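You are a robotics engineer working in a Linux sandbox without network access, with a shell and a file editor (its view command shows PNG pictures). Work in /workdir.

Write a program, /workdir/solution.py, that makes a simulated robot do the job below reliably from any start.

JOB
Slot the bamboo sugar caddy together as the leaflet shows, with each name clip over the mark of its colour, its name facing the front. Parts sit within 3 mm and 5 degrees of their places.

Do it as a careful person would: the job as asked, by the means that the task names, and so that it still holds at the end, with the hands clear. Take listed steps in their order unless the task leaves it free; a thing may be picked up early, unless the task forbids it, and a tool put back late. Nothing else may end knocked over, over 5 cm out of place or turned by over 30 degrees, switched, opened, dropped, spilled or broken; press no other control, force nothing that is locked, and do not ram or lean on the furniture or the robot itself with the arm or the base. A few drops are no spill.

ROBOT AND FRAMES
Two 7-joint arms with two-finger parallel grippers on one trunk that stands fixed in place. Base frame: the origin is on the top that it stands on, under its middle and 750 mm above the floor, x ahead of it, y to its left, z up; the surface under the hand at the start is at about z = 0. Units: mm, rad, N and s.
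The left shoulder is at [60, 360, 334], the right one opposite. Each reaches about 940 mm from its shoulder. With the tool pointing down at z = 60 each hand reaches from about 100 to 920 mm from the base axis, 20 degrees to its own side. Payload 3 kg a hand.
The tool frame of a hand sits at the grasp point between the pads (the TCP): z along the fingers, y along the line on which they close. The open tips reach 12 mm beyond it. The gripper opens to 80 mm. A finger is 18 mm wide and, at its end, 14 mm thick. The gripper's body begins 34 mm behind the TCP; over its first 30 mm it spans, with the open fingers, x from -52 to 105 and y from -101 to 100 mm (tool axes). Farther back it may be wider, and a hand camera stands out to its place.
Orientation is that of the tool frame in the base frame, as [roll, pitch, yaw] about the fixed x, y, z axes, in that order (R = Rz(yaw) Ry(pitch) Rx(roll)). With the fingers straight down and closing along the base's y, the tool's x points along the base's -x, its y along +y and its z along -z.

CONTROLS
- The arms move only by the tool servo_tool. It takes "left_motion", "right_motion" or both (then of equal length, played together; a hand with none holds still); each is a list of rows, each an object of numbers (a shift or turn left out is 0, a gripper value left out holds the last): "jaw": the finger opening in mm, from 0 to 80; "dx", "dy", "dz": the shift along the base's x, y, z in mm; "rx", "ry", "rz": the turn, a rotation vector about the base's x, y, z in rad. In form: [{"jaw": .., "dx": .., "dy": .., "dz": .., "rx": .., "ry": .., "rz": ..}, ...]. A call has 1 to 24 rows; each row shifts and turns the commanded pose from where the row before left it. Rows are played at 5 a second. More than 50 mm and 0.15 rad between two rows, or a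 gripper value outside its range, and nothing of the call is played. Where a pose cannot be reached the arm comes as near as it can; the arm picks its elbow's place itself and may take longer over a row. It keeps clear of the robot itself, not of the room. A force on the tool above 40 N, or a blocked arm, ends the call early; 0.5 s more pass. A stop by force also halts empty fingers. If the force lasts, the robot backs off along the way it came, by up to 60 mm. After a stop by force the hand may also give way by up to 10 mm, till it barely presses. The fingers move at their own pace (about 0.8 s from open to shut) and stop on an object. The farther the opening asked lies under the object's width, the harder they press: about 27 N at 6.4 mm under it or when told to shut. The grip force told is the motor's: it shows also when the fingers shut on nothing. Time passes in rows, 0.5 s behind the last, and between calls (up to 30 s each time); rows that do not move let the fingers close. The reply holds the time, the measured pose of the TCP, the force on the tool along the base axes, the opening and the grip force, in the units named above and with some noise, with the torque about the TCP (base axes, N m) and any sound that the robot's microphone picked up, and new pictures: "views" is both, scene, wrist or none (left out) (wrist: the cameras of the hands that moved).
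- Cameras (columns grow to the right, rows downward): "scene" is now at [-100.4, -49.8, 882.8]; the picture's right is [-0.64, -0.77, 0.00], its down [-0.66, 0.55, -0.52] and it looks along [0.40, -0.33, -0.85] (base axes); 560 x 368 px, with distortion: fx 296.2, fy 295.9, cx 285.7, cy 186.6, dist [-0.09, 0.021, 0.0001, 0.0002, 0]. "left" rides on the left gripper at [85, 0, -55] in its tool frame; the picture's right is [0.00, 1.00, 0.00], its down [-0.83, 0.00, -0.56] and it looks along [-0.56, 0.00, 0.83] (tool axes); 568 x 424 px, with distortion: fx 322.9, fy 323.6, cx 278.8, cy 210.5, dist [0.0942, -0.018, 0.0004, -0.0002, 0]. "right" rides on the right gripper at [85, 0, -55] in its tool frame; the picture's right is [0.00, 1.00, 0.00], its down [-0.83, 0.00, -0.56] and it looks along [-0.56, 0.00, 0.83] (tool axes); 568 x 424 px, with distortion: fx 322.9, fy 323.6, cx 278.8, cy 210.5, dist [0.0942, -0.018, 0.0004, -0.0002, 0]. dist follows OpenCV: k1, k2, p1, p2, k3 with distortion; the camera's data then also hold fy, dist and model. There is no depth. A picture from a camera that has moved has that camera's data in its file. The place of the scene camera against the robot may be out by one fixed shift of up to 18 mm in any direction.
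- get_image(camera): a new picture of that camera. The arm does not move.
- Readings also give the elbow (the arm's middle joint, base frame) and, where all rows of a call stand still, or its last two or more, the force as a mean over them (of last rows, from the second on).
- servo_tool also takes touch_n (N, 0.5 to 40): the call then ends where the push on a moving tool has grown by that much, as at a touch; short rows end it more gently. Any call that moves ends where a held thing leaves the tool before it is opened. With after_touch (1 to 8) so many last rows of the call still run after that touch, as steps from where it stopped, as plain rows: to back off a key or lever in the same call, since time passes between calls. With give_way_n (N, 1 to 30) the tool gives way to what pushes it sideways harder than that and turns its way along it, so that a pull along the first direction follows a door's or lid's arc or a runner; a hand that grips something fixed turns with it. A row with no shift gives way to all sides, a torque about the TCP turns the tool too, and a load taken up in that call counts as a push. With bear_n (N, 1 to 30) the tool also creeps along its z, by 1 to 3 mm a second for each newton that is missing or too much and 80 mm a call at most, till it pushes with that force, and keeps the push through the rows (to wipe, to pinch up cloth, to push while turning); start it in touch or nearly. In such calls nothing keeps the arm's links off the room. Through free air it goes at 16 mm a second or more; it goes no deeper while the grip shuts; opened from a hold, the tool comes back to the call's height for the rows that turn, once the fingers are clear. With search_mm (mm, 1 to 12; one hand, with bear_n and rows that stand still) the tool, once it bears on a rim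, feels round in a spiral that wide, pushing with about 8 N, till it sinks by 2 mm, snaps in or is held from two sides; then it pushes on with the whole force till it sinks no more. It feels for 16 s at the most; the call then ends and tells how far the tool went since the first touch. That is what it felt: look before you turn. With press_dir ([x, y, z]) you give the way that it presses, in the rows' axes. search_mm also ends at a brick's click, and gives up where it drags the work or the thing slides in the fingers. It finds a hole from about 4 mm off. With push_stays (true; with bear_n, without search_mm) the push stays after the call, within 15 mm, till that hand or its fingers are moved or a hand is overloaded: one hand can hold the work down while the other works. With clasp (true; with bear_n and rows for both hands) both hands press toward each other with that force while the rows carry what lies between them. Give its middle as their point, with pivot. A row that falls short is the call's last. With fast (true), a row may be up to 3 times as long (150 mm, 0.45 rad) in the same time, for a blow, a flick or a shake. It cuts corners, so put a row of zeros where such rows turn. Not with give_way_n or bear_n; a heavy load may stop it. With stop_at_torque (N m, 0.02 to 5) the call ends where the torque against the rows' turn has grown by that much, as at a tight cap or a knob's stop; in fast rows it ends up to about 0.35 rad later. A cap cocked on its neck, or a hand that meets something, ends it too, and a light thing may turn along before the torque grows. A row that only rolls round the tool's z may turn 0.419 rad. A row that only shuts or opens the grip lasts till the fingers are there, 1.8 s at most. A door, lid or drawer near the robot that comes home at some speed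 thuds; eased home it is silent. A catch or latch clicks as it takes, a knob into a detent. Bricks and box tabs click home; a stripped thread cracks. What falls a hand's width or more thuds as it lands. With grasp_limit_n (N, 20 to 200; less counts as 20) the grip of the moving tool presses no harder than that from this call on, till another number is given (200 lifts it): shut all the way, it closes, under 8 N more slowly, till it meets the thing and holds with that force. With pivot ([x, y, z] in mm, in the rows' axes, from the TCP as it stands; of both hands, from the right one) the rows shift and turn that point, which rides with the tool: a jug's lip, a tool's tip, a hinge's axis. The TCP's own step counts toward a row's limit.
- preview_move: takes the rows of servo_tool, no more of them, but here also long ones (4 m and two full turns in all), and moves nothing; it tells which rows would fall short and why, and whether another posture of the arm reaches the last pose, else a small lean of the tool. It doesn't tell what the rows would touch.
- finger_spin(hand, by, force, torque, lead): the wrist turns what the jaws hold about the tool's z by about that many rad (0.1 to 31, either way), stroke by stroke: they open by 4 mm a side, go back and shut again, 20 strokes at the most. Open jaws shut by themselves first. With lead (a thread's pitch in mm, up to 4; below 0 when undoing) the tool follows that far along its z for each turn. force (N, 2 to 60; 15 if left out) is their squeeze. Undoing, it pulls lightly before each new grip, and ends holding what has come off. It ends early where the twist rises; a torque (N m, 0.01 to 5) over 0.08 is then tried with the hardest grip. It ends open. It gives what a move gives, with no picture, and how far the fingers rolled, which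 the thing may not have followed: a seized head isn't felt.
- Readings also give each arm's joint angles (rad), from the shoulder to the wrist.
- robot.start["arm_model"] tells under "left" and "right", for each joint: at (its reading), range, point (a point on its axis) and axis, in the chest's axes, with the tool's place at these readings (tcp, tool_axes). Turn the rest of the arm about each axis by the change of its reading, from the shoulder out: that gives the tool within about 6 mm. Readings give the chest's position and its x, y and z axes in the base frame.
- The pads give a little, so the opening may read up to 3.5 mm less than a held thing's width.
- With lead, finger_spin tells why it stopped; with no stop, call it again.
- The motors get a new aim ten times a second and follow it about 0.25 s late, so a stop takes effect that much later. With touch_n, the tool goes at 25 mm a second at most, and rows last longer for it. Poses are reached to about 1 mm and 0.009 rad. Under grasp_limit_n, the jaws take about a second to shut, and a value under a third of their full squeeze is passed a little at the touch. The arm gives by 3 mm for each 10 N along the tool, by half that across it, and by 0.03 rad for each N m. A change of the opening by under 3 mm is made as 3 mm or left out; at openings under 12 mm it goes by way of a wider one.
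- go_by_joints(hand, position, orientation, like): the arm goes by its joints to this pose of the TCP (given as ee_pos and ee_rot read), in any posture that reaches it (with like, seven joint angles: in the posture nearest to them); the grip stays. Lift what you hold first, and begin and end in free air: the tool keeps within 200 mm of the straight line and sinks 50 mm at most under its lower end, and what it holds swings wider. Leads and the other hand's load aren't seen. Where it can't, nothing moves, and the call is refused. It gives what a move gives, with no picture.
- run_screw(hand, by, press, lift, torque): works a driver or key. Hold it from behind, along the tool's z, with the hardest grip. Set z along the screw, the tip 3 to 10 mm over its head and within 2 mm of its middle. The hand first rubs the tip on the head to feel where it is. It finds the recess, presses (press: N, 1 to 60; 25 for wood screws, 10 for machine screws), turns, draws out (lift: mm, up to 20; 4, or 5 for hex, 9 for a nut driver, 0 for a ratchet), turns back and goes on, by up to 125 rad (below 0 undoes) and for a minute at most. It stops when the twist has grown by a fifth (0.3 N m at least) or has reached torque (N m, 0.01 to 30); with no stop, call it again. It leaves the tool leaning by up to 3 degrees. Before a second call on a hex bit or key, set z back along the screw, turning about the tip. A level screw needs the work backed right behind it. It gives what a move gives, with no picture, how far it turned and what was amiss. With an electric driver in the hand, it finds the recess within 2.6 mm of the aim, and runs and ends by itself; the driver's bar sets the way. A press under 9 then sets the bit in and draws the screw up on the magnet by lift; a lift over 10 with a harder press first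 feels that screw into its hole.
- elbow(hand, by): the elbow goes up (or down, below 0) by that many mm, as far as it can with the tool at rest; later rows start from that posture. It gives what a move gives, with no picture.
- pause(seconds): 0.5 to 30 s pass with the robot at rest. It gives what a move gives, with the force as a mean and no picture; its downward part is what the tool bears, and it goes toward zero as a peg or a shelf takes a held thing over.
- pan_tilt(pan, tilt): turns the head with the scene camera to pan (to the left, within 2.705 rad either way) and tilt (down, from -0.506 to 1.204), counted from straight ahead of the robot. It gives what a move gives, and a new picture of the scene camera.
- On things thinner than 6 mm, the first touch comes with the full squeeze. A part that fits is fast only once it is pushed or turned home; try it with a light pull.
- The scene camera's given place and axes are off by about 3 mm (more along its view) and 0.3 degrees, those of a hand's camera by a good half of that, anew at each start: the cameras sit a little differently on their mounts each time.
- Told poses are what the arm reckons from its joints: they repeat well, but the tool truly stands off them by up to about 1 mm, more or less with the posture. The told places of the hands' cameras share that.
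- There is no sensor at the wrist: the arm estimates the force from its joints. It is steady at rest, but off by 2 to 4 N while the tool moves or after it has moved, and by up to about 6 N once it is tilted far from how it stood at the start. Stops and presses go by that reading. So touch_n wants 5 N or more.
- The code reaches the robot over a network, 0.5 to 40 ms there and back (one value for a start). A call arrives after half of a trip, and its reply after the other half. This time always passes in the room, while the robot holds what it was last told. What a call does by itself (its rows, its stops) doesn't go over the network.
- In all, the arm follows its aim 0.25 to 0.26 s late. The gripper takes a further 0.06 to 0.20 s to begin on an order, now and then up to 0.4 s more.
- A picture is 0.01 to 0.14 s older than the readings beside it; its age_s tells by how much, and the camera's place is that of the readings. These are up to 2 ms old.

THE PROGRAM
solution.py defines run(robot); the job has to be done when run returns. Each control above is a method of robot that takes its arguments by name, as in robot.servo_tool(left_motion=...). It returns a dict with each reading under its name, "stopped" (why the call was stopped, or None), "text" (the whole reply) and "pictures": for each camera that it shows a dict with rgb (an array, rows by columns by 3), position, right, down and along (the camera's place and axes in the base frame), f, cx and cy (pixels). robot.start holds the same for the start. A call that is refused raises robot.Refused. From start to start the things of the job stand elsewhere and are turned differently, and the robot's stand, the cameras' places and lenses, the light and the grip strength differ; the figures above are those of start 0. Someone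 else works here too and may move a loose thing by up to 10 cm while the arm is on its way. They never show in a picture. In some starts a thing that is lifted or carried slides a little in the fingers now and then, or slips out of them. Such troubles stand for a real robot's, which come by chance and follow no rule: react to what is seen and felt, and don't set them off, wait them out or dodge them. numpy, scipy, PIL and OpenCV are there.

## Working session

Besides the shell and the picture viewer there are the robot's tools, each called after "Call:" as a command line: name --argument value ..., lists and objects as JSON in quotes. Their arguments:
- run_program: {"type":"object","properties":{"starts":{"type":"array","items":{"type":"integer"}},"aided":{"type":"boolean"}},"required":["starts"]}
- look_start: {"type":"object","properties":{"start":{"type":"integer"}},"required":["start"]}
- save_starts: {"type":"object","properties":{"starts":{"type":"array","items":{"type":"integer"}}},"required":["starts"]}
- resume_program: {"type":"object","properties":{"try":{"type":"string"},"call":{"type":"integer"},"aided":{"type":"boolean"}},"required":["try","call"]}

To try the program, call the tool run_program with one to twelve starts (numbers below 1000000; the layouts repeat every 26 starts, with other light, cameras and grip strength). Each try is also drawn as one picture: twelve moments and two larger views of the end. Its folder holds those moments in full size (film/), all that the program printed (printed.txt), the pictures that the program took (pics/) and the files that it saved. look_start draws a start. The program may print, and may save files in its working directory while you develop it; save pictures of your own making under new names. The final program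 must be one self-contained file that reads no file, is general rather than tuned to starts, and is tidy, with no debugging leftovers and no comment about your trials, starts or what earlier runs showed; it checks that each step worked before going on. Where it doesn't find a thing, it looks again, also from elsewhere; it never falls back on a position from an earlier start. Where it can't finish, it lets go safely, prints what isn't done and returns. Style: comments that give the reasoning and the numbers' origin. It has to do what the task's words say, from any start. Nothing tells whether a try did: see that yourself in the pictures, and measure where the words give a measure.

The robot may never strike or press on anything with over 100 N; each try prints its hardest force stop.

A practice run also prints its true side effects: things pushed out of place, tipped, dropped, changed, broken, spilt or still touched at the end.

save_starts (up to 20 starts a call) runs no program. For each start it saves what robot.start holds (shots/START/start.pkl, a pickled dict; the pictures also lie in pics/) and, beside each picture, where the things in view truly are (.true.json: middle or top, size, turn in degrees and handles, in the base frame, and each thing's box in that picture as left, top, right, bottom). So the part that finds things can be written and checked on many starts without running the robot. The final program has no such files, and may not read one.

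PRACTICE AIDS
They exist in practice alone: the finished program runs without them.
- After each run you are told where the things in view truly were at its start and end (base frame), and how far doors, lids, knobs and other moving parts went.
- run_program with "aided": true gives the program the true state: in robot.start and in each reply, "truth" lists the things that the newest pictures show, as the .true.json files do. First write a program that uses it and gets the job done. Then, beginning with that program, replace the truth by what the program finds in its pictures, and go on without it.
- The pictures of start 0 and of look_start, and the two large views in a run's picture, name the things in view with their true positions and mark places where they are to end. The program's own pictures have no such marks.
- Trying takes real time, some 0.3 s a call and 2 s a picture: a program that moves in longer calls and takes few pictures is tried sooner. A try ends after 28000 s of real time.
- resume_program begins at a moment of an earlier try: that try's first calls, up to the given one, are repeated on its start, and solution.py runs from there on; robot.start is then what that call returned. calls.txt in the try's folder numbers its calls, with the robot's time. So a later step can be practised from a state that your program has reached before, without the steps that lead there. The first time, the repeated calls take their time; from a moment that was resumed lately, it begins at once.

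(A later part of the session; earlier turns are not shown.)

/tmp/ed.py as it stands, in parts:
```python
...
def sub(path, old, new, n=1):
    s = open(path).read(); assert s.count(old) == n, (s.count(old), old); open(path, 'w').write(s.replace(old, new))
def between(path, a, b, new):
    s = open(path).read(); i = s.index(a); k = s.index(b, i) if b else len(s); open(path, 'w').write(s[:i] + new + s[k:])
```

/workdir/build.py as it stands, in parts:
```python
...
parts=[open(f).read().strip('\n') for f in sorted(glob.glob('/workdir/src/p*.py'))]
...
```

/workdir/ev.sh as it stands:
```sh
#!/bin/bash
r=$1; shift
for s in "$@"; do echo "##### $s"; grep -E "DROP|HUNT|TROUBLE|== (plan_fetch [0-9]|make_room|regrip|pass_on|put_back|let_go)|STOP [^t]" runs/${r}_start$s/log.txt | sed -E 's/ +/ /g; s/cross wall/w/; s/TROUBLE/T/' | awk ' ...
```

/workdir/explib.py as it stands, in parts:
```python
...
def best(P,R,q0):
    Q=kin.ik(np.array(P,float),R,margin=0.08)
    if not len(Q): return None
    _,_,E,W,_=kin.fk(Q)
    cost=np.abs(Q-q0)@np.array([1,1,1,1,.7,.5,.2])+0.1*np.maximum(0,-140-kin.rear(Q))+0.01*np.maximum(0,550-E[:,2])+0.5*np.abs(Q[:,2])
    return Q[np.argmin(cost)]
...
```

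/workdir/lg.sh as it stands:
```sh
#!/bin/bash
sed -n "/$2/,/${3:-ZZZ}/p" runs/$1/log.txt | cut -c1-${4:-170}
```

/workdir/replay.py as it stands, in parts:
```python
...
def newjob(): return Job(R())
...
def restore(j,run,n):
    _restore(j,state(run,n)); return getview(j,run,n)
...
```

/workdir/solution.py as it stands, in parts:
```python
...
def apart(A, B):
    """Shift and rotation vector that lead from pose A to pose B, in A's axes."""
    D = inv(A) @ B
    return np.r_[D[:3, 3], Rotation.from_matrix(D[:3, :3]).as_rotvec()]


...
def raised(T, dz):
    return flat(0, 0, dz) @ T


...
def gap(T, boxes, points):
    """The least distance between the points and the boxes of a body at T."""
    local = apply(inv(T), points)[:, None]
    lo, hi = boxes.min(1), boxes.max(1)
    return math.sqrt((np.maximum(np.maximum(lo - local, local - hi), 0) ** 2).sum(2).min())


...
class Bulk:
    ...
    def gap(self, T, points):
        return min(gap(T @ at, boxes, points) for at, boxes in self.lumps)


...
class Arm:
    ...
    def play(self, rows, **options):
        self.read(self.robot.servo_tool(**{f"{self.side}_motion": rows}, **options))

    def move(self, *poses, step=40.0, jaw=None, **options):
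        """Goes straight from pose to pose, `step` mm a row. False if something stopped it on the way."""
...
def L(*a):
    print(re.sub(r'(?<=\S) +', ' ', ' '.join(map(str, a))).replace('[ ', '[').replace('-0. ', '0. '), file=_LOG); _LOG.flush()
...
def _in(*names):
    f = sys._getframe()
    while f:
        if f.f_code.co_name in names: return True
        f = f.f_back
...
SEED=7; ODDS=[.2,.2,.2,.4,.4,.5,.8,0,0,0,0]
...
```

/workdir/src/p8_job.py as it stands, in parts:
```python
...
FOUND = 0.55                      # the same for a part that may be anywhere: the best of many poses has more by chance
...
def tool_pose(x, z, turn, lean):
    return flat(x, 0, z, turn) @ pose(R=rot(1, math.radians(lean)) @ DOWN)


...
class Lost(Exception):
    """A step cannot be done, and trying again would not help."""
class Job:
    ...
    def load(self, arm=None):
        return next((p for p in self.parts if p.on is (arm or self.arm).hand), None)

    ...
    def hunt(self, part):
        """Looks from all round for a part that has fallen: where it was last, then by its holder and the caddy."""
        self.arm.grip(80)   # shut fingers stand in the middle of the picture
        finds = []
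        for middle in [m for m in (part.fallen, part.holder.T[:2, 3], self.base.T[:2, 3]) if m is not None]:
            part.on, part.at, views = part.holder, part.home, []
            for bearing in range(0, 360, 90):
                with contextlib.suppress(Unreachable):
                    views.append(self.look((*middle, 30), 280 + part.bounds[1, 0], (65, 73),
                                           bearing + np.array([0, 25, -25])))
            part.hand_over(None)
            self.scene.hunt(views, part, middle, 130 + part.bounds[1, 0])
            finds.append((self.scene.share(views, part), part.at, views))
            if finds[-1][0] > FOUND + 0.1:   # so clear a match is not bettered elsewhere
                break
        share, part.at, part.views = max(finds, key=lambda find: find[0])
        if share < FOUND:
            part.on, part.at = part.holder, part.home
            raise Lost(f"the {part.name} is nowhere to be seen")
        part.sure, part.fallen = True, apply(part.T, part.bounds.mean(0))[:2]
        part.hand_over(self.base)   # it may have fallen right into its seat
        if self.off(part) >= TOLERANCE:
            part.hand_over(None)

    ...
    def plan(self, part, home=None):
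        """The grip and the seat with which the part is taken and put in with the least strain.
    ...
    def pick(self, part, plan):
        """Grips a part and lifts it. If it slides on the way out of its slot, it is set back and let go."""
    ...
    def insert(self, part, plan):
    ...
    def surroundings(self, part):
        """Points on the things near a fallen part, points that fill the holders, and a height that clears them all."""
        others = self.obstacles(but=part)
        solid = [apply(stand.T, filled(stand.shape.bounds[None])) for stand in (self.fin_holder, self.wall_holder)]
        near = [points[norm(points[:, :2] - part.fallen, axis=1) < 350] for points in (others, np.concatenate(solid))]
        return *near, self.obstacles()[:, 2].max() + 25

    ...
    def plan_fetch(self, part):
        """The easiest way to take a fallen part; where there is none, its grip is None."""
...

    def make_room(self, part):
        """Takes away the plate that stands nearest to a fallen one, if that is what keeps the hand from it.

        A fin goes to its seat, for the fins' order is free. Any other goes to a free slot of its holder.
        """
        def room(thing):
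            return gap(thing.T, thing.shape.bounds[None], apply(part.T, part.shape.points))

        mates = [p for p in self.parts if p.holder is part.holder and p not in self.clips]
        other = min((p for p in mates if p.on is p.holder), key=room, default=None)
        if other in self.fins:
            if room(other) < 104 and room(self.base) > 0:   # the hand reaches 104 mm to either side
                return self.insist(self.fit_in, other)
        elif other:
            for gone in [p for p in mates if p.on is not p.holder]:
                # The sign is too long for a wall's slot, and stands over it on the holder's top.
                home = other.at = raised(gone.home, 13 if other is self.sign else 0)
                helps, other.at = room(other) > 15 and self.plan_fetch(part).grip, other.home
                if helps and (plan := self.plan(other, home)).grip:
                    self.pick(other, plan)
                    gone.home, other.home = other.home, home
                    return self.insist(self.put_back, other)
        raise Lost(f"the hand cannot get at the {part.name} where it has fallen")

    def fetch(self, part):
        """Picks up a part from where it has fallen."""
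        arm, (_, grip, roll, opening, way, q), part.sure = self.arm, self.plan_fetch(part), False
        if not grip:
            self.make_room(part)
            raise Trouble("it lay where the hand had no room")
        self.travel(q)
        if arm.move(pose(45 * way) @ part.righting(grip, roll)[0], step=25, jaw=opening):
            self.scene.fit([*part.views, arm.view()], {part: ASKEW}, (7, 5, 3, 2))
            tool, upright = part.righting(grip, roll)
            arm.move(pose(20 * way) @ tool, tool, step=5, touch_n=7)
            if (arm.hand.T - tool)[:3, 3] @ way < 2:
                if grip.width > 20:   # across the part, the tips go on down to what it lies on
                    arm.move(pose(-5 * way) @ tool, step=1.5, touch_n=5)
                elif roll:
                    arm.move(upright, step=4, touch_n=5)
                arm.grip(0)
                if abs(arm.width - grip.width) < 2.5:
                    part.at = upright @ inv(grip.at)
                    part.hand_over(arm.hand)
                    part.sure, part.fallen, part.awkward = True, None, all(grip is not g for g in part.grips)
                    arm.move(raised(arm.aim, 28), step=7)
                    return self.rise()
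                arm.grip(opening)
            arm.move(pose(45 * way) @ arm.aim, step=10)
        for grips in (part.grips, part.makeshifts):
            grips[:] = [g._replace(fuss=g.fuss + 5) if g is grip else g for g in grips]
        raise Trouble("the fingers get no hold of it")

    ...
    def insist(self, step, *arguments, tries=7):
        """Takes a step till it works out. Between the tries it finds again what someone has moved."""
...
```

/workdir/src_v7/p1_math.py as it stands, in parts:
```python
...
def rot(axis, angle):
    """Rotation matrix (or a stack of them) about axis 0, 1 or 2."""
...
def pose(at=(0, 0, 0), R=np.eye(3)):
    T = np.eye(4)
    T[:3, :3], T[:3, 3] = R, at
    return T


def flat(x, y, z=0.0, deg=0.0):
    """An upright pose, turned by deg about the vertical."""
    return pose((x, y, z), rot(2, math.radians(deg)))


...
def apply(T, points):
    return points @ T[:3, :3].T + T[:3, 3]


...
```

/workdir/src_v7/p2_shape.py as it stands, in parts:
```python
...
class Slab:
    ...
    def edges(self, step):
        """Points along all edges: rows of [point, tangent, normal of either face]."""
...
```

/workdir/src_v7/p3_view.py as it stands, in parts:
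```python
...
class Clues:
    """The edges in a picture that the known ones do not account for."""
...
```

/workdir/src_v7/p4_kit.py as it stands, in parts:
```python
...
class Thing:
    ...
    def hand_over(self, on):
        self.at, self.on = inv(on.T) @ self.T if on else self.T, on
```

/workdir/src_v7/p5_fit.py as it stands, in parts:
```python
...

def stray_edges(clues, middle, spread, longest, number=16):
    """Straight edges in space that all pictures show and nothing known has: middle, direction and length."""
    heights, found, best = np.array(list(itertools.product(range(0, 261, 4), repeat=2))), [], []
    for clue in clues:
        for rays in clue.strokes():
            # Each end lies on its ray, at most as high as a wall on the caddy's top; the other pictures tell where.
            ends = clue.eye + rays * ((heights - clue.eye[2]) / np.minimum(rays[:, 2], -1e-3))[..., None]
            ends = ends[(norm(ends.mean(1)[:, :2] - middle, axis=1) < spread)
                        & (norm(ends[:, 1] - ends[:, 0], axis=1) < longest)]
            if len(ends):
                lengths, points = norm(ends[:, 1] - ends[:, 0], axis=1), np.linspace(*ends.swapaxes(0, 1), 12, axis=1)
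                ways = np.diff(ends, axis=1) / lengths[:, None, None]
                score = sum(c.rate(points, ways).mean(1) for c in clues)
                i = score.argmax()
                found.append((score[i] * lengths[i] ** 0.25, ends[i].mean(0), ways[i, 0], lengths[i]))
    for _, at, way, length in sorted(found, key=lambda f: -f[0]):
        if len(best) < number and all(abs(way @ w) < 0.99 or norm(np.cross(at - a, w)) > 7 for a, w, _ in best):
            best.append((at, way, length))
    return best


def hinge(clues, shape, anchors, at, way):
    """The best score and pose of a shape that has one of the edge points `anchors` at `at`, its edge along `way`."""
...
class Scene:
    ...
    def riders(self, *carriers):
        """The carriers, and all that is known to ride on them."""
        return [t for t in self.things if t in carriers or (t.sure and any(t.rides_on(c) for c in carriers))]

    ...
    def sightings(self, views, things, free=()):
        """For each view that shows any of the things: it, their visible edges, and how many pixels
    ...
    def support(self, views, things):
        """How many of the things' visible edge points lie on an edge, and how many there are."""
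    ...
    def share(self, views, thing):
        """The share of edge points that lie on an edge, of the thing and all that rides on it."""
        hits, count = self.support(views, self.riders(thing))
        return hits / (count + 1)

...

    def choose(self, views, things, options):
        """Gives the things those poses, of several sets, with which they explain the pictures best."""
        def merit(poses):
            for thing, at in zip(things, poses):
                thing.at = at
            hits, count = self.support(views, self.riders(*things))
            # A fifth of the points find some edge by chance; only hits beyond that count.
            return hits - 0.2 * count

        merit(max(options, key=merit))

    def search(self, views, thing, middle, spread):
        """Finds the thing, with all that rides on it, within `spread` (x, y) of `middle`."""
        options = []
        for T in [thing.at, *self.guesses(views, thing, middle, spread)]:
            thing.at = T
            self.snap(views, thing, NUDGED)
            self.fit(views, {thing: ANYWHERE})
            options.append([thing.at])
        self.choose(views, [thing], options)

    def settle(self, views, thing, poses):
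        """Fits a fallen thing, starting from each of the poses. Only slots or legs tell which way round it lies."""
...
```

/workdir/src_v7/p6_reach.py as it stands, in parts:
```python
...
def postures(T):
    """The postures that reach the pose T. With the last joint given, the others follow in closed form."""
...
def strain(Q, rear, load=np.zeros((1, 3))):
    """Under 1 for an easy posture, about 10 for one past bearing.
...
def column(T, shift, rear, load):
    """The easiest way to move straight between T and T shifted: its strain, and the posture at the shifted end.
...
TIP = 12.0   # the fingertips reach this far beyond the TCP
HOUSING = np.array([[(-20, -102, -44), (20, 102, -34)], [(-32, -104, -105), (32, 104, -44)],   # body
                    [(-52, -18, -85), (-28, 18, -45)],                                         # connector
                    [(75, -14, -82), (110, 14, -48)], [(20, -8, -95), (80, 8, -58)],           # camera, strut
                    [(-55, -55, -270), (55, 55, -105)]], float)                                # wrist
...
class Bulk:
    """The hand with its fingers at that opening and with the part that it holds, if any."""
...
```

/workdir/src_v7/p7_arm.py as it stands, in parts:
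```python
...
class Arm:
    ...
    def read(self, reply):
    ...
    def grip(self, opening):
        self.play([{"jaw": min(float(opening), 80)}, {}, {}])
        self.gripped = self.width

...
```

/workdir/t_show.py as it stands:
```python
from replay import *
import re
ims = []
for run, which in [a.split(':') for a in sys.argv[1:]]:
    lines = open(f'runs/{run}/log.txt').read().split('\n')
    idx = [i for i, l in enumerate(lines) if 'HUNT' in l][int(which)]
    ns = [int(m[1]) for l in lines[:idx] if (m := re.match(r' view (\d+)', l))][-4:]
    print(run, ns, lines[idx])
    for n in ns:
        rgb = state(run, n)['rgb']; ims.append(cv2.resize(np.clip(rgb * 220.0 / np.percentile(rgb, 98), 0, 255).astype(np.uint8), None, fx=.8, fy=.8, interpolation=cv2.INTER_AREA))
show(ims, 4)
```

View /workdir/pics/m.png

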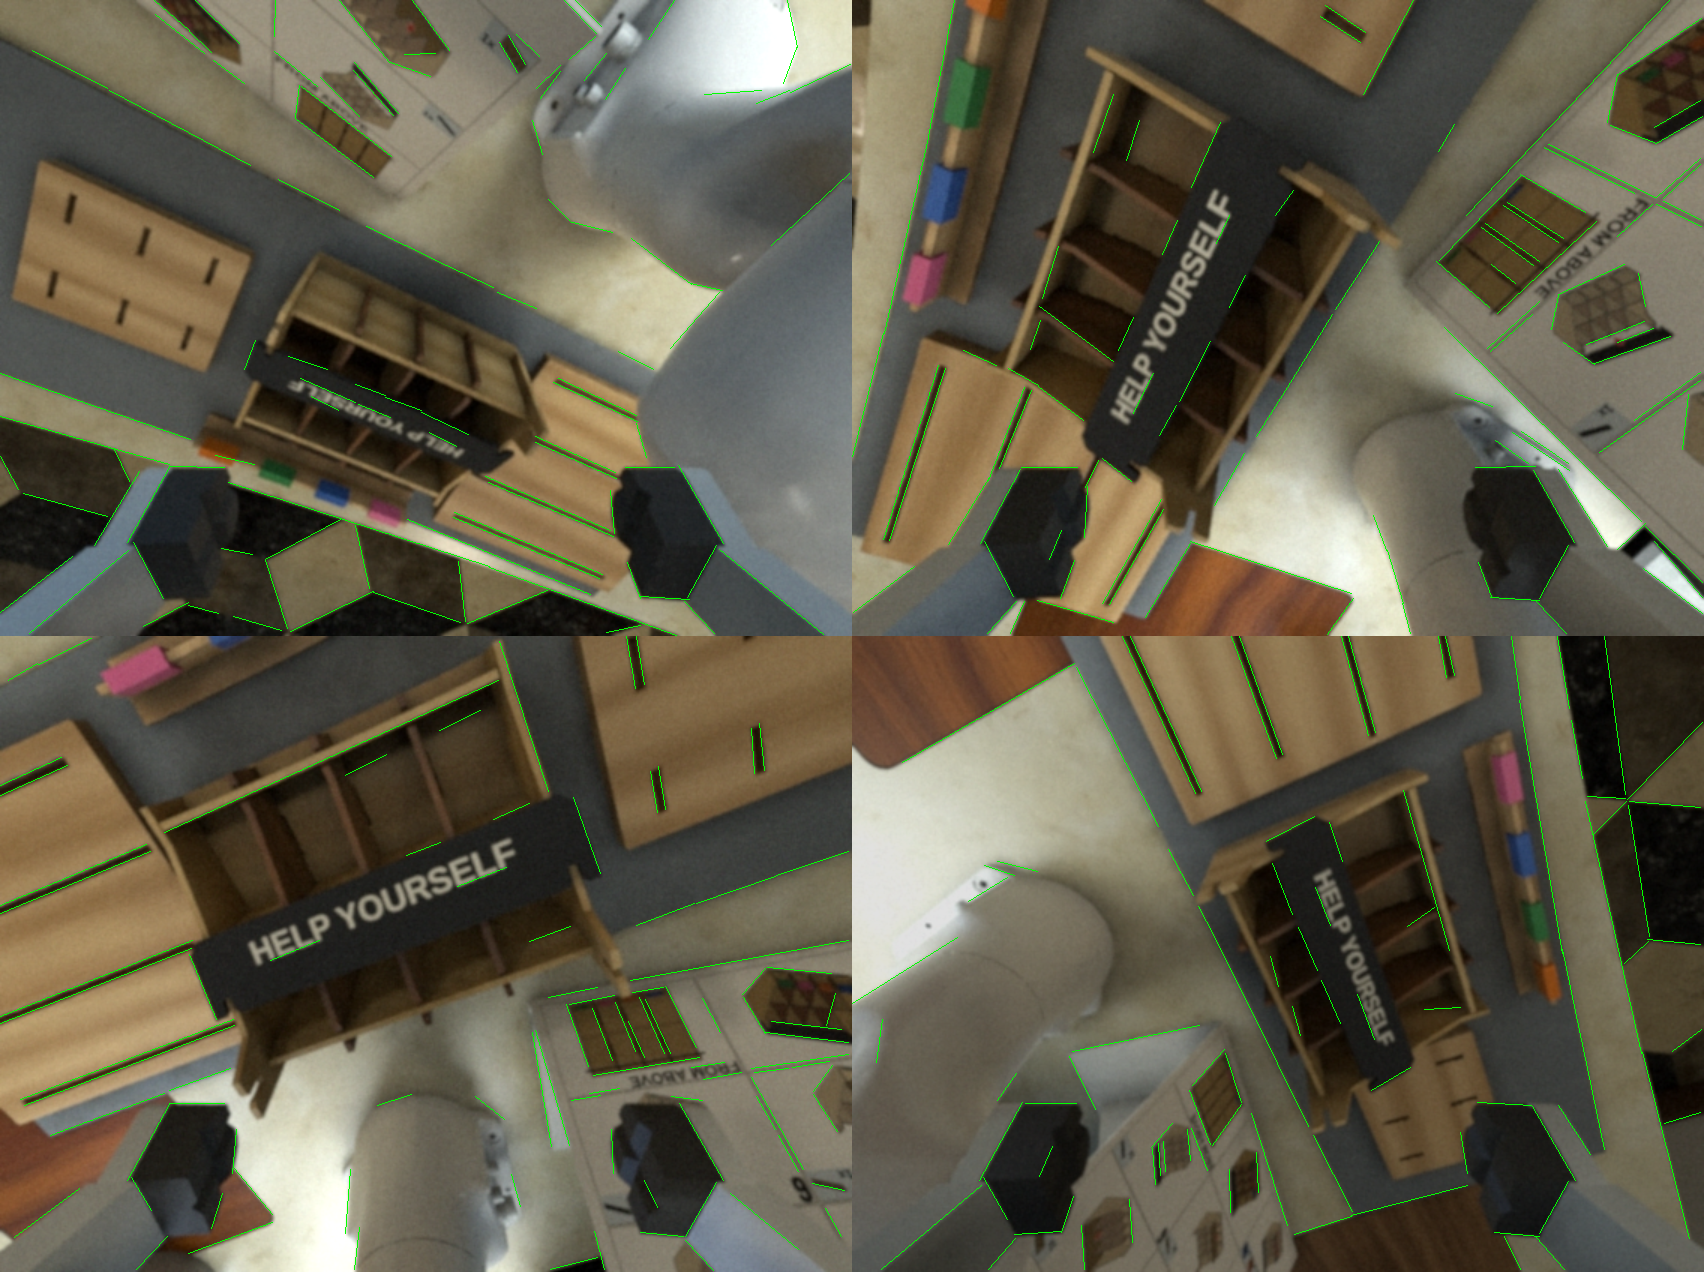

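```bash
cd /workdir && cat > t_h161.py <<'EOF'
from replay import *
j = newjob(); run = '040_start161'
views = [restore(j, run, n) for n in (110, 111, 112, 113)]
p = j.sign; p.hand_over(None)
sc = j.scene
sc.things.remove(p)
clues = [Clues(view, edges) for view, edges, _ in sc.sightings(views, sc.things)]
sc.things.append(p)
shape, leeway = p.shape, p.shape.leeway()
t = time.time(); res = []
for i, (at, way, length) in enumerate(stray_edges(clues, np.array([287, -467.]), 130 + p.bounds[1, 0], 2 * leeway.max() + 16, 80)):
    s, T = hinge(clues, shape, shape.edges[leeway >= min(length / 2 - 6, leeway.max())], at, way)
    res.append((s, i, at, way, length, T))
print(time.time() - t)
for s, i, at, way, length, T in sorted(res, key=lambda r: -r[0])[:10]:
    sc.settle(views, p, [T])
    print(i, at.round(), way, round(length), round(s), apply(T, p.bounds.mean(0)).round(), apply(p.T, p.bounds.mean(0)).round(), round(sc.share(views, p), 2), sc.support(views, [p]))
EOF
python3 t_h161.py
```

```text
52.09507703781128
23 [ 357. -340.  112.] [ 0.93 -0.04 -0.37] 44 272 [ 354. -471.  109.] [ 354. -471.  110.] 0.63 (np.float64(543.6293137587384), 866)
38 [ 375. -575.  104.] [-0.05 -1.    0.  ] 40 250 [ 355. -473.  112.] [ 354. -471.  110.] 0.63 (np.float64(543.7779268315427), 866)
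59 [ 346. -602.  112.] [-0.94  0.05  0.35] 46 232 [ 355. -471.  106.] [ 354. -471.  110.] 0.63 (np.float64(543.7493611095457), 866)
48 [ 330. -436.  122.] [-0.04 -1.   -0.09] 46 231 [ 353. -474.  108.] [ 354. -471.  110.] 0.63 (np.float64(543.3783434689062), 866)
58 [ 345. -602.  112.] [-0.98  0.03  0.21] 39 219 [ 352. -471.  110.] [ 354. -471.  110.] 0.63 (np.float64(543.7639294570594), 866)
28 [ 238. -236.    6.] [0.07 0.99 0.09] 139 169 [ 268. -194.   14.] [ 268. -169.    7.] 0.47 (np.float64(144.01718251199983), 308)
10 [ 291. -233.   18.] [ 0.05  1.   -0.04] 110 169 [ 268. -164.   11.] [ 267. -166.    6.] 0.46 (np.float64(142.29583732357602), 306)
42 [ 229. -442.    4.] [0.04 1.   0.  ] 77 168 [ 232. -531.   30.] [ 235. -544.   29.] 0.34 (np.float64(235.83198777686937), 696)
8 [ 290. -230.   34.] [ 0.04  1.   -0.03] 124 166 [ 268. -195.   20.] [ 266. -184.   10.] 0.5 (np.float64(127.50875106896848), 256)
21 [ 350. -526.  112.] [-0.05 -0.98  0.17] 48 166 [ 367. -477.   80.] [ 367. -479.   81.] 0.31 (np.float64(217.74983496019604), 706)
```

```bash
cd /workdir && grep -A16 "plan_fetch 50\.0" runs/0*/log.txt | grep -E "plan_fetch 50|grip r 0|TROUBLE|regrip" | cut -c1-120 | head -20; cat > t_room.py <<'EOF'
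from replay import *
import re
for run, which in [a.split(':') for a in sys.argv[1:]]:
    lines = open(f'runs/{run}/log.txt').read().split('\n')
    idx = [i for i, l in enumerate(lines) if 'HUNT' in l][int(which)]
    ns = [int(m[1]) for l in lines[:idx] if (m := re.match(r' view (\d+)', l))][-4:]
    j = newjob(); views = [restore(j, run, n) for n in ns]
    part = j.walls[0]; cache = f'/tmp/pose_{run}_{which}.pkl'
    part.grip = j.plan(part).grip
    part.hand_over(None)
    try: part.at = pickle.load(open(cache, 'rb'))
    except OSError:
        mid = np.array(re.search(r'\[(.*?)\]', lines[idx])[1].split(), float)[:2]
        j.scene.hunt(views, part, mid, 130); pickle.dump(part.at, open(cache, 'wb'))
    part.fallen = apply(part.T, part.bounds.mean(0))[:2]
    print(run, lines[idx][:70], 'holder-rel', apply(inv(j.wall_holder.T) @ part.T, part.bounds.mean(0)).round())
    tilt = math.acos(part.T[2, 2])
    if tilt < 1.4:
        part.at = max((part.T @ pose(R=rot(0, s * (math.pi / 2 - tilt))) for s in (1, -1)), key=lambda T: -abs(T[2, 2]))
        part.at[2, 3] = 28.5
    for gone in (None, j.walls[1], j.sign):
        if gone:
            for x in (-40, 40, -70, 70, 0):
                gone.holder = j.fin_holder
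                pl = j.plan(gone, flat(x, 0, 18, 90)); pl2 = j.plan(gone, flat(x, 0, 18, -90))
                print('      park', gone.name, x, round(pl.cost, 1), round(pl2.cost, 1))
            j.scene.things.remove(gone)
        t = time.time(); r = j.plan_fetch(part)
        print('    without', gone and gone.name, *((r.grip.width, round(r.cost, 1), round(r.opening), r.grip.at[:3, 3], (part.T @ r.grip.at)[:3, 2], round(r.roll, 2)) if r.grip else ['none']), f'{time.time() - t:.0f}s', flush=True)
EOF
python3 t_room.py 038_start159:1 040_start178:0 040_start180:1 038_start156:1
```

```text
038_start159    HUNT high cross wall 0.77 [278.5 -139.1 54.3] tilt 56 T [-1.1 -0.6  holder-rel [-75.  -7.  47.]
    without None none 0s
      park middle cross wall -40 0.6 0.4
      park middle cross wall 40 0.5 0.4
      park middle cross wall -70 0.9 0.4
      park middle cross wall 70 0.5 0.5
      park middle cross wall 0 0.5 0.5
    without middle cross wall none 0s
      park header sign -40 0.2 0.2
      park header sign 40 0.2 0.2
      park header sign -70 0.2 0.2
      park header sign 70 0.2 0.2
      park header sign 0 0.2 0.2
    without header sign 50.0 36.1 60 [ -2.12 -14.85  75.  ] [-0.03 -0.72 -0.69] 0 1s
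040_start178    HUNT high cross wall 0.85 [285.3 -147.9 53.7] tilt 56 T [1.1 0.2 0. holder-rel [-77. -11.  46.]
    without None none 0s
      park middle cross wall -40 0.5 0.5
      park middle cross wall 40 0.5 0.5
      park middle cross wall -70 0.6 0.5
      park middle cross wall 70 0.5 0.5
      park middle cross wall 0 0.5 0.5
    without middle cross wall none 0s
      park header sign -40 0.2 0.2
      park header sign 40 0.2 0.2
      park header sign -70 0.2 0.2
      park header sign 70 0.2 0.2
      park header sign 0 0.2 0.2
    without header sign 50.0 36.1 60 [ -2.12 -14.85  75.  ] [-0.02 -0.72 -0.7 ] 0 1s
040_start180    HUNT high cross wall 0.83 [257.5 -173.3 28.7] tilt 90 T [-0.7 0.3 0 holder-rel [-89. -45.  20.]
    without None none 0s
      park middle cross wall -40 0.6 0.5
      park middle cross wall 40 0.5 0.5
      park middle cross wall -70 0.6 0.5
      park middle cross wall 70 0.5 0.5
      park middle cross wall 0 0.6 0.5
    without middle cross wall none 0s
      park header sign -40 0.2 0.2
      park header sign 40 0.2 0.2
      park header sign -70 0.2 0.2
      park header sign 70 0.2 0.2
      park header sign 0 0.2 0.2
    without header sign 50.0 36.2 60 [ 2.12 14.85 75.  ] [ 0.   -0.71 -0.71] 0 1s
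038_start156    HUNT high cross wall 0.82 [174.2 -166.2 25.8] tilt 109 T [-0.1 0. - holder-rel [-142.   54.   18.]
    without None none 0s
      park middle cross wall -40 6.7 4.5
      park middle cross wall 40 6.2 4.6
      park middle cross wall -70 7.2 4.6
      park middle cross wall 70 5.5 4.6
      park middle cross wall 0 6.3 4.6
    without middle cross wall none 0s
      park header sign -40 1.4 1.2
      park header sign 40 1.3 1.1
      park header sign -70 1.5 1.2
      park header sign 70 1.3 1.1
      park header sign 0 1.3 1.1
    without header sign none 0s
```

```bash
cd /workdir && cp -r src src_v8a && cat > /tmp/e4.py <<'EOF'
import sys; sys.path.insert(0, '/tmp')
from ed import sub, between
P, F = 'src/p8_job.py', 'src/p5_fit.py'
sub(F, 'def stray_edges(clues, middle, spread, longest, number=16):\n    """Straight edges in space that all pictures show and nothing known has: middle, direction and length."""',
 '''def stray_edges(clues, middle, spread, longest, number=48):
    """Straight edges in space that all pictures show and nothing known has: middle, direction and length.

    Many are kept, for the board, the leaflet and empty slots have stronger edges than a dark plate has.
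    """''')
between(F, '    def choose(self', '    def search(self', '''    def merit(self, views, things):
        """How much of the pictures the things explain: their hits beyond the fifth that find an edge by chance."""
        hits, count = self.support(views, self.riders(*things))
        return hits - 0.2 * count

    def choose(self, views, things, options):
        """Gives the things those poses, of several sets, with which they explain the pictures best."""
        def merit(poses):
            for thing, at in zip(things, poses):
                thing.at = at
            return self.merit(views, things)

        merit(max(options, key=merit))

''')
between(P, '            finds.append((self.scene.share(views, part), part.at, views))', '        part.sure, part.fallen = True, apply', '''            share = self.scene.share(views, part)
            if share > FOUND:   # the finds are ranked by merit, since a mostly hidden pose easily has a high share
                finds.append((self.scene.merit(views, [part]), part.at, views))
            if share > FOUND + 0.1:   # so clear a match is not bettered elsewhere
                break
        if not finds:
            part.on, part.at = part.holder, part.home
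            raise Lost(f"the {part.name} is nowhere to be seen")
        _, part.at, part.views = max(finds, key=lambda find: find[0])
''')
between(P, '    def make_room(self', '    def fetch(self', '''    def make_room(self, part):
        """Takes away the plate that stands nearest to a fallen one, if it is within the hand's 104 mm of it.

        A fin goes to its seat, for the fins' order is free. Any other is stood on the fin holder, empty by then.
        """
        def room(thing):
            return gap(thing.T, thing.shape.bounds[None], apply(part.T, part.shape.points))

        mates = [p for p in self.parts if p.on is part.holder and p not in self.clips and room(p) < 104]
        other = min(mates, key=room, default=None)
        if other in self.fins and room(self.base) > 0:
            return self.insist(self.fit_in, other)
        if other and other.on is self.wall_holder:
            # The holder's top has room for three plates, 60 mm apart.
            home = flat(60 - 60 * sum(p.on is self.fin_holder for p in self.parts), 0, 18, 90)
            plan = self.plan(other, inv(self.wall_holder.T) @ self.fin_holder.T @ home)
            if plan.grip:
                self.pick(other, plan)
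                other.holder, other.home = self.fin_holder, home
                return self.insist(self.put_back, other)
        raise Lost(f"the hand cannot get at the {part.name} where it has fallen")

''')
EOF
python3 /tmp/e4.py; awk 'length>120' src/p*.py
cat > drops4.py <<'EOF'
# ---- development only: lets a wall topple on its holder; the program has to recover by itself
_done = set(); _rise = Job.rise
def _faulty(j):
    part, arm = j.load(), j.arm
    if part and not _done and _in('pick') and part is j.parts[WHICH]:
        _done.add(part)
        rng = np.random.default_rng(int(abs(j.robot.start['right_ee_pos'][0] * 1000)) + SEED)
        dx, dy = rng.uniform(-10, 12), rng.normal(0, 8)
        P = j.wall_holder.T @ flat(dx + 8 * np.sign(dx), dy, 15) @ part.home @ pose(R=rot(0, WAY * 0.16))
        arm.move(P @ inv(part.at), step=10)
        L('DROP', part.name, f'topple {dx:.0f} {dy:.0f}', 'call', j.robot.n)
        arm.play([{'jaw': arm.width + 10}, {}, {}]); arm.move(raised(arm.aim, 50)); arm.play([{'jaw': 0}, {}, {}])
    return _rise(j)
Job.rise = _faulty
def _stop(j): raise Lost('test over')
Job.read_marks = _stop
EOF
python3 build.py dev; echo "SEED=1; WHICH=3; WAY=1" >> solution.py; cat drops4.py >> solution.py; python3 - <<'EOF'
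exec(open('/workdir/replay.py').read())
print((flat(0,0,0,90) @ pose(R=rot(0, 0.16)))[:3, 2])
EOF
```

```text
[ 0.16 -0.    0.99]
```

Call:
run_program --starts '[178,161]' --aided true

```text
start 178: the program ran to its end; ended at 507 s after 304 calls; force stops 0; side effects: none; picture: runs/041_start178/film.png
truly, at the start (base frame, mm): caddy base middle [328.0, -429.0, 84.0], turned 89.0 degrees; stepped fin middle [332.0, -764.0, 71.0], turned 179.0 degrees; stepped fin middle [333.0, -699.0, 71.0], turned 179.0 degrees; stepped fin middle [334.0, -634.0, 71.0], turned 179.0 degrees; low cross wall middle [478.0, -142.0, 38.0], turned 89.0 degrees; middle cross wall middle [328.0, -139.0, 51.0], turned 89.0 degrees; high cross wall middle [248.0, -137.0, 63.0], turned 89.0 degrees; header sign middle [408.0, -140.0, 40.0], turned 89.0 degrees; name clip middle [493.0, -417.0, 39.0], turned 89.0 degrees; name clip middle [490.0, -557.0, 39.0], turned 89.0 degrees; name clip middle [494.0, -347.0, 39.0], turned 89.0 degrees; name clip middle [492.0, -487.0, 39.0], turned 89.0 degrees; clip rail middle [492.0, -452.0, 28.0], turned 89.0 degrees; fin holder middle [333.0, -699.0, 17.0], turned 89.0 degrees; long grey board middle [358.0, -429.0, 4.0], turned 89.0 degrees; wall holder middle [363.0, -140.0, 17.0], turned 89.0 degrees
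truly, at the end (base frame, mm): caddy base middle [328.0, -429.0, 84.0], turned 89.0 degrees; stepped fin middle [327.0, -487.0, 69.0], turned 179.0 degrees; stepped fin middle [328.0, -429.0, 69.0], turned 179.0 degrees; stepped fin middle [329.0, -371.0, 69.0], turned 179.0 degrees; low cross wall middle [410.0, -430.0, 49.0], turned 89.0 degrees; middle cross wall middle [328.0, -429.0, 62.0], turned -91.0 degrees; high cross wall middle [246.0, -427.0, 74.0], turned 89.0 degrees; header sign middle [246.0, -428.0, 152.0], turned -91.0 degrees; name clip middle [493.0, -417.0, 39.0], turned 89.0 degrees; name clip middle [490.0, -557.0, 39.0], turned 89.0 degrees; name clip middle [494.0, -347.0, 39.0], turned 89.0 degrees; name clip middle [492.0, -487.0, 39.0], turned 89.0 degrees; long grey board middle [358.0, -429.0, 4.0], turned 89.0 degrees; clip rail middle [492.0, -452.0, 28.0], turned 89.0 degrees; fin holder middle [333.0, -699.0, 17.0], turned 89.0 degrees; leaflet middle [11.0, -740.0, 133.0], turned 101.0 degrees
Trouble with the high cross wall: it has slipped from the fingers
The job is broken off: test over
Not in place: name clip, name clip, name clip, name clip.
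calls 304 t 506.9 cpu 133

start 161: the program ran to its end; ended at 268 s after 156 calls; force stops 0; side effects: none; picture: runs/041_start161/film.png
truly, at the start (base frame, mm): caddy base middle [368.0, -471.0, 84.0], turned 87.0 degrees; stepped fin middle [363.0, -806.0, 71.0], turned 177.0 degrees; stepped fin middle [366.0, -741.0, 71.0], turned 177.0 degrees; stepped fin middle [369.0, -676.0, 71.0], turned 177.0 degrees; low cross wall middle [527.0, -188.0, 38.0], turned 87.0 degrees; middle cross wall middle [377.0, -181.0, 51.0], turned 87.0 degrees; high cross wall middle [297.0, -177.0, 63.0], turned 87.0 degrees; header sign middle [457.0, -185.0, 40.0], turned 87.0 degrees; name clip middle [534.0, -464.0, 39.0], turned 87.0 degrees; name clip middle [527.0, -603.0, 39.0], turned 87.0 degrees; name clip middle [537.0, -394.0, 39.0], turned 87.0 degrees; name clip middle [531.0, -534.0, 39.0], turned 87.0 degrees; long grey board middle [398.0, -472.0, 4.0], turned 87.0 degrees; wall holder middle [412.0, -183.0, 17.0], turned 87.0 degrees; clip rail middle [532.0, -499.0, 28.0], turned 87.0 degrees; fin holder middle [366.0, -741.0, 17.0], turned 87.0 degrees
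truly, at the end (base frame, mm): caddy base middle [368.0, -471.0, 84.0], turned 87.0 degrees; stepped fin middle [366.0, -529.0, 69.0], turned 178.0 degrees; stepped fin middle [369.0, -471.0, 69.0], turned 177.0 degrees; stepped fin middle [371.0, -413.0, 69.0], turned 177.0 degrees; low cross wall middle [527.0, -188.0, 38.0], turned 87.0 degrees; middle cross wall middle [379.0, -181.0, 51.0], turned 87.0 degrees; high cross wall middle [349.0, -181.0, 63.0], turned 87.0 degrees; header sign middle [457.0, -185.0, 40.0], turned 87.0 degrees; name clip middle [534.0, -464.0, 39.0], turned 87.0 degrees; name clip middle [527.0, -603.0, 39.0], turned 87.0 degrees; name clip middle [537.0, -394.0, 39.0], turned 87.0 degrees; name clip middle [531.0, -534.0, 39.0], turned 87.0 degrees; wall holder middle [412.0, -183.0, 17.0], turned 87.0 degrees
Trouble with the high cross wall: it has slipped from the fingers
The job is broken off: the hand cannot get at the high cross wall where it has fallen
Not in place: high cross wall, middle cross wall, low cross wall, header sign, name clip, name clip, name clip, name clip.
calls 156 t 268.3 cpu 101
```

```bash
cd /workdir; N=28 ./ev.sh 041 178 161; ./lg.sh 041_start161 "DROP high" | grep -vE "view|swing|snap" | head -30; python3 t_show.py 041_start161:0
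```

```text
##### 178
DROP high w topple 12 7 call 125
 T it has slipped from the fingers
 HUNT high w 0.72 [304.9 -130.8 64.7] tilt 42 T [1.2 0.6 -0.4] tilt 43/0.0 43s
== plan_fetch 5.0 24 15 [29. 0. 97.] [0. 0. -1.] roll 0 10s
== put_back
== let_go
##### 161
DROP high w topple 4 -0 call 125
 T it has slipped from the fingers
 HUNT high w 0.72 [349. -181.2 62.9] tilt 46 T [-0.2 -0.1 0.1] tilt 46/0.1 48s
== make_room
== let_go
DROP high cross wall topple 4 -0 call 125
  move r [324.9 -151. 169. ] err [0. -1.2 -0.5] [0.1 0. -0.1] F [0. -1.6 -1.4] [0.1, 0.08, -0.05] w 14.7
  move r [324.9 -151. 275.7] err [-0.4 -0.6 -0.3] [0.1 0. -0.2] F [-0.2 -2.5 -1.5] [0.14, 0.2, 0.0] w 0.0
  TROUBLE it has slipped from the fingers
== seek
   fit caddy base [0.3 0. 0. 0. 0. -0.1] 0.66of830 agr 0.58 [368.7 -471.2 8. ] -2.6 T [-0.7 0.2 0.5] tilt 0/-0.0
   track high cross wall [-0.2 -0.3 24.1 0.3 0. 0. ] 0.23 [0.26] T [289.2 -48.9 -34.8] tilt 46/-0.0 off 24.1
   fit wall holder [0.1 -0.1 0.7 0. 0. 0. ] 0.50of435 agr 0.47 [411.2 -183.1 8.4] -2.6 T [0.8 0.1 -0.4] tilt 0/-0.0
   track high cross wall [0. 0. 20. 0.1 0. -0.1] 0.16 [0.18] T [-0.6 -52.7 -20.3] tilt 46/-0.0 
   fit caddy base [-0.2 -0.2 0.2 0. 0. 0. ] 0.65of946 agr 0.57 [368.5 -471.4 8.3] -2.6 T [-0.6 0.4 0.2] tilt 0/-0.0
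   track high cross wall [-0.1 -0.4 23.8 0.3 0.3 0.1] 0.13 [0.25, 0.04] T [289.2 -49.3 -33.3] tilt 46/-0.3 off 24.4
   fit wall holder [-0.6 0.3 -0.7 0. 0. 0. ] 0.41of450 agr 0.39 [411.7 -182.8 7.7] -2.6 T [0.3 -0.2 0.3] tilt 0/-0.0
   track high cross wall [0.9 -1.7 23.3 -0.6 0.3 0.1] 0.17 [0.18, 0.19] T [-2.2 -50.9 -23.5] tilt 46/-0.3 
== hunt
  grip r 80 80.1 F [1.2 -2.7 -0.2]
   HUNT high cross wall 0.72 [349. -181.2 62.9] tilt 46 T [-0.2 -0.1 0.1] tilt 46/0.1 48s
== fetch
== plan_fetch none 4s
== make_room
== plan none middle cross wall
== let_go
  move r [355. -96.4 370. ] err [0. -0.5 0. ] [0. -0.1 0.1] F [0.2 -1.1 -1.9] [-0.12, -0.13, 0.05] w 80.1
041_start161 [44, 45, 46, 47]    HUNT high cross wall 0.72 [349. -181.2 62.9] tilt 46 T [-0.2 -0.1 0.1] tilt 46/0.1 48s
```

View /workdir/pics/m.png

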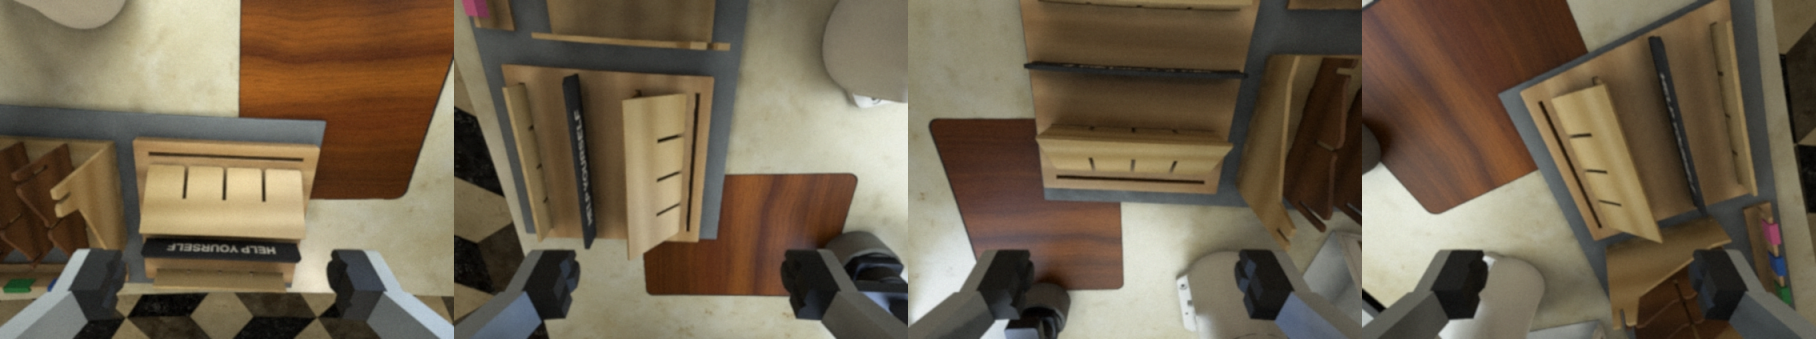

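```bash
cd /workdir && cat > /tmp/e5.py <<'EOF'
import sys; sys.path.insert(0, '/tmp')
from ed import sub, between
P = 'src/p8_job.py'
sub(P, '''    def make_room(self, part):
''', '''    def plan_prop(self, part, support):
        """The tool's poses that push a leaning plate's foot towards its support, and the posture above; or None.

        At 35 degrees from upright the plate stands well clear of the support's top, and does not yet tip over it.
        """
        foot, head = sorted(apply(part.T, part.rim.reshape(9, 2, 3).mean(0)), key=lambda point: point[2])
        ahead = flat(*foot, math.degrees(math.atan2(head[1] - foot[1], head[0] - foot[0])))
        reach, _, height = apply(inv(ahead) @ support.T, support.bounds[1] * (0, 0, 1))
        way = reach - height * math.tan(math.radians(35))
        if head[2] - foot[2] < 25 or way < 5 or abs(support.T[:3, 1] @ ahead[:3, 0]) < 0.9:
            return None
        others, _, top = self.surroundings(part)
        own, hand, pushes = apply(part.T, part.shape.points), Bulk(50), []
        # The hand leans away from the plate, which rises in front of it. The tips pass 2 mm above the foot's middle.
        for lean, turn, aside in itertools.product((10, 18, 26), (0, 180), (0, 30, -30)):
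            tips = flat(0, aside, 2) @ pose(R=rot(1, -math.radians(lean))) @ flat(-9, 0, TIP)
            first, last = (ahead @ flat(x, 0) @ tips @ tool_pose(0, 0, turn, 0) for x in (-6, way))
            if hand.gap(last, others) > 4 and min(hand.gap(first, others), gap(first, HOUSING, own)) > 4:
                cost, q = column(first, (0, 0, top - foot[2]), self.rear, hand.load)
                pushes.append((cost + lean / 10 + abs(aside) / 30, first, last, q))
        cost, *push = min(pushes, key=lambda p: p[0], default=[math.inf])
        return push if cost < 20 else None

    def make_room(self, part):
''')
EOF
python3 /tmp/e5.py; grep -n "^def grid" -A6 src/p1_math.py; grep -n "^def flat" -A5 src/p1_math.py; cat > t_prop.py <<'EOF'
from replay import *
import re
for run, which in [a.split(':') for a in sys.argv[1:]]:
    lines = open(f'runs/{run}/log.txt').read().split('\n')
    idx = [i for i, l in enumerate(lines) if 'HUNT' in l][int(which)]
    ns = [int(m[1]) for l in lines[:idx] if (m := re.match(r' view (\d+)', l))][-4:]
    j = newjob(); views = [restore(j, run, n) for n in ns]
    part = j.walls[0]; cache = f'/tmp/pose_{run}_{which}.pkl'
    part.grip = j.plan(part).grip
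    part.hand_over(None)
    try: part.at = pickle.load(open(cache, 'rb'))
    except OSError:
        mid = np.array(re.search(r'\[(.*?)\]', lines[idx])[1].split(), float)[:2]
        j.scene.hunt(views, part, mid, 130); pickle.dump(part.at, open(cache, 'wb'))
    if run == '040_start178': rel = inv(j.wall_holder.T) @ part.T; pickle.dump(rel, open('/tmp/rel.pkl', 'wb'))
    if run in ('038_start171', '038_start169', '038_start177', '038_start156'): part.at = j.wall_holder.T @ pickle.load(open('/tmp/rel.pkl', 'rb'))
    part.fallen = apply(part.T, part.bounds.mean(0))[:2]
    r = j.plan_prop(part, j.walls[1])
    print(run, part.fallen.round(), None if r is None else (r[0][:3, 3].round(), r[0][:3, 2], r[0][:3, 0], r[1][:3, 3].round(), r[2], strain(r[2], j.rear).round(1), np.min(strain(postures(r[0]), j.rear)).round(1)))
EOF
python3 t_prop.py 040_start178:0 038_start159:1 041_start161:0 038_start171:0 038_start169:0 038_start177:0 038_start156:1
```

```text
51:def grid(T, xs, ys, zs):
52-    """A grid of points on a body at T."""
53-    return apply(T, np.array(list(itertools.product(xs, ys, zs)), float))
54-
55-
56-def frames(ways):
57-    """Rotations whose x axes are the given unit vectors."""
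22:def flat(x, y, z=0.0, deg=0.0):
23-    """An upright pose, turned by deg about the vertical."""
24-    return pose((x, y, z), rot(2, math.radians(deg)))
25-
26-
27-def nudge(v):
040_start178 [ 285. -148.] None
038_start159 [ 278. -139.] None
041_start161 [ 349. -181.] (array([ 298., -149.,   40.]), array([ 0.17, -0.01, -0.98]), array([-0.98,  0.04, -0.17]), array([ 325., -150.,   40.]), array([ 2.85,  1.44, -1.8 ,  2.91,  1.33,  1.32, -0.03]), np.float64(327.3), np.float64(0.9))
038_start171 [ 261. -133.] None
038_start169 [ 247. -224.] None
038_start177 [ 274. -175.] None
038_start156 [ 237. -233.] None
```

```bash
cd /workdir && cat >> t_prop.py <<'EOF'
    foot, head = sorted(apply(part.T, part.rim.reshape(9, 2, 3).mean(0)), key=lambda point: point[2])
    ahead = flat(*foot, math.degrees(math.atan2(head[1] - foot[1], head[0] - foot[0])))
    support = j.walls[1]
    reach, _, height = apply(inv(ahead) @ support.T, support.bounds[1] * (0, 0, 1))
    way = reach - height * math.tan(math.radians(35))
    others, _, top = j.surroundings(part); own, hand = apply(part.T, part.shape.points), Bulk(50)
    print('   foot', foot.round(), 'way', round(way), 'top', round(top))
    for lean, turn, roll, aside in [(l, 0, r, a) for l in (0, 10, 18) for r in (0, 15, -15) for a in (30,)]:
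        tips = flat(0, aside, 2) @ pose(R=rot(1, -math.radians(lean)) @ rot(0, math.radians(roll))) @ flat(-9, 0, TIP)
        first, last = (ahead @ flat(x, 0) @ tips @ tool_pose(0, 0, turn, 0) for x in (-6, way))
        cost, q = column(first, (0, 0, top - foot[2]), j.rear, hand.load); Q = postures(first)
        print('   ', lean, roll, round(hand.gap(last, others), 1), round(hand.gap(first, others), 1), round(gap(first, HOUSING, own), 1), round(cost, 1), q is not None and strain(q, j.rear).round(1), len(Q) and strain(Q, j.rear).min().round(1))
EOF
python3 t_prop.py 040_start178:0 041_start161:0 038_start171:0 038_start169:0
```

```text
040_start178 [ 285. -148.] None
   foot [ 244. -147.   26.] way 40 top 184
    0 0 0.0 2.6 31.6 35.3 7.7 1.6
    0 15 0.0 0.0 14.3 16.4 15.3 2.8
    0 -15 0.0 0.0 18.7 1.2 0.1 0.1
    10 0 9.0 0.7 39.0 56.1 12.9 1.3
    10 15 7.2 0.0 17.4 18.3 18.3 4.0
    10 -15 7.2 0.0 22.3 2.4 0.9 0.4
    18 0 19.0 0.0 42.6 23.4 17.9 2.4
    18 15 15.3 0.0 18.0 4.3 4.3 4.3
    18 -15 13.0 0.0 24.7 4.9 1.5 1.6
041_start161 [ 349. -181.] (array([ 298., -149.,   40.]), array([ 0.17, -0.01, -0.98]), array([-0.98,  0.04, -0.17]), array([ 325., -150.,   40.]), array([ 2.85,  1.44, -1.8 ,  2.91,  1.33,  1.32, -0.03]), np.float64(327.3), np.float64(0.9))
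   foot [ 313. -180.   28.] way 22 top 184
    0 0 0.0 12.5 24.6 11.1 2.7 0.8
    0 15 0.0 12.0 10.8 24.9 18.5 1.2
    0 -15 0.0 11.7 12.5 0.1 0.1 0.1
    10 0 9.1 12.0 31.7 4.9 327.3 0.9
    10 15 5.8 11.3 15.6 5.7 17.0 3.6
    10 -15 6.0 10.9 17.5 1.3 0.6 0.5
    18 0 18.8 11.6 38.4 14.8 14.0 2.9
    18 15 14.4 10.4 18.4 96.6 16.0 4.4
    18 -15 12.7 10.0 20.4 2.2 1.3 1.0
038_start171 [ 261. -133.] None
   foot [ 220. -134.   27.] way 40 top 184
    0 0 0.0 2.6 31.6 37.2 8.8 2.0
    0 15 0.0 0.0 14.3 17.7 16.1 3.0
    0 -15 0.0 0.0 18.7 1.2 0.1 0.1
    10 0 9.0 0.7 39.0 71.0 265.9 2.2
    10 15 7.2 0.0 17.4 5.6 6.0 3.9
    10 -15 7.2 0.0 22.3 2.2 0.8 0.4
    18 0 19.0 0.0 42.6 16.8 24.4 2.3
    18 15 15.3 0.0 18.0 4.2 3.9 4.1
    18 -15 13.0 0.0 24.7 6.6 1.3 1.6
038_start169 [ 247. -224.] None
   foot [ 205. -224.   26.] way 40 top 184
    0 0 0.0 2.6 31.6 inf False 3.2
    0 15 0.0 0.0 14.3 25.8 27.1 6.3
    0 -15 0.0 0.0 18.7 102.8 246.5 4.4
    10 0 9.0 0.7 39.0 inf False 4.3
    10 15 7.2 0.0 17.4 58.1 29.0 15.6
    10 -15 7.2 0.0 22.3 63.4 44.5 3.6
    18 0 19.0 0.0 42.6 155.9 27.2 5.6
    18 15 15.3 0.0 18.0 inf False 0
    18 -15 13.0 0.0 24.7 inf False 6.9
```

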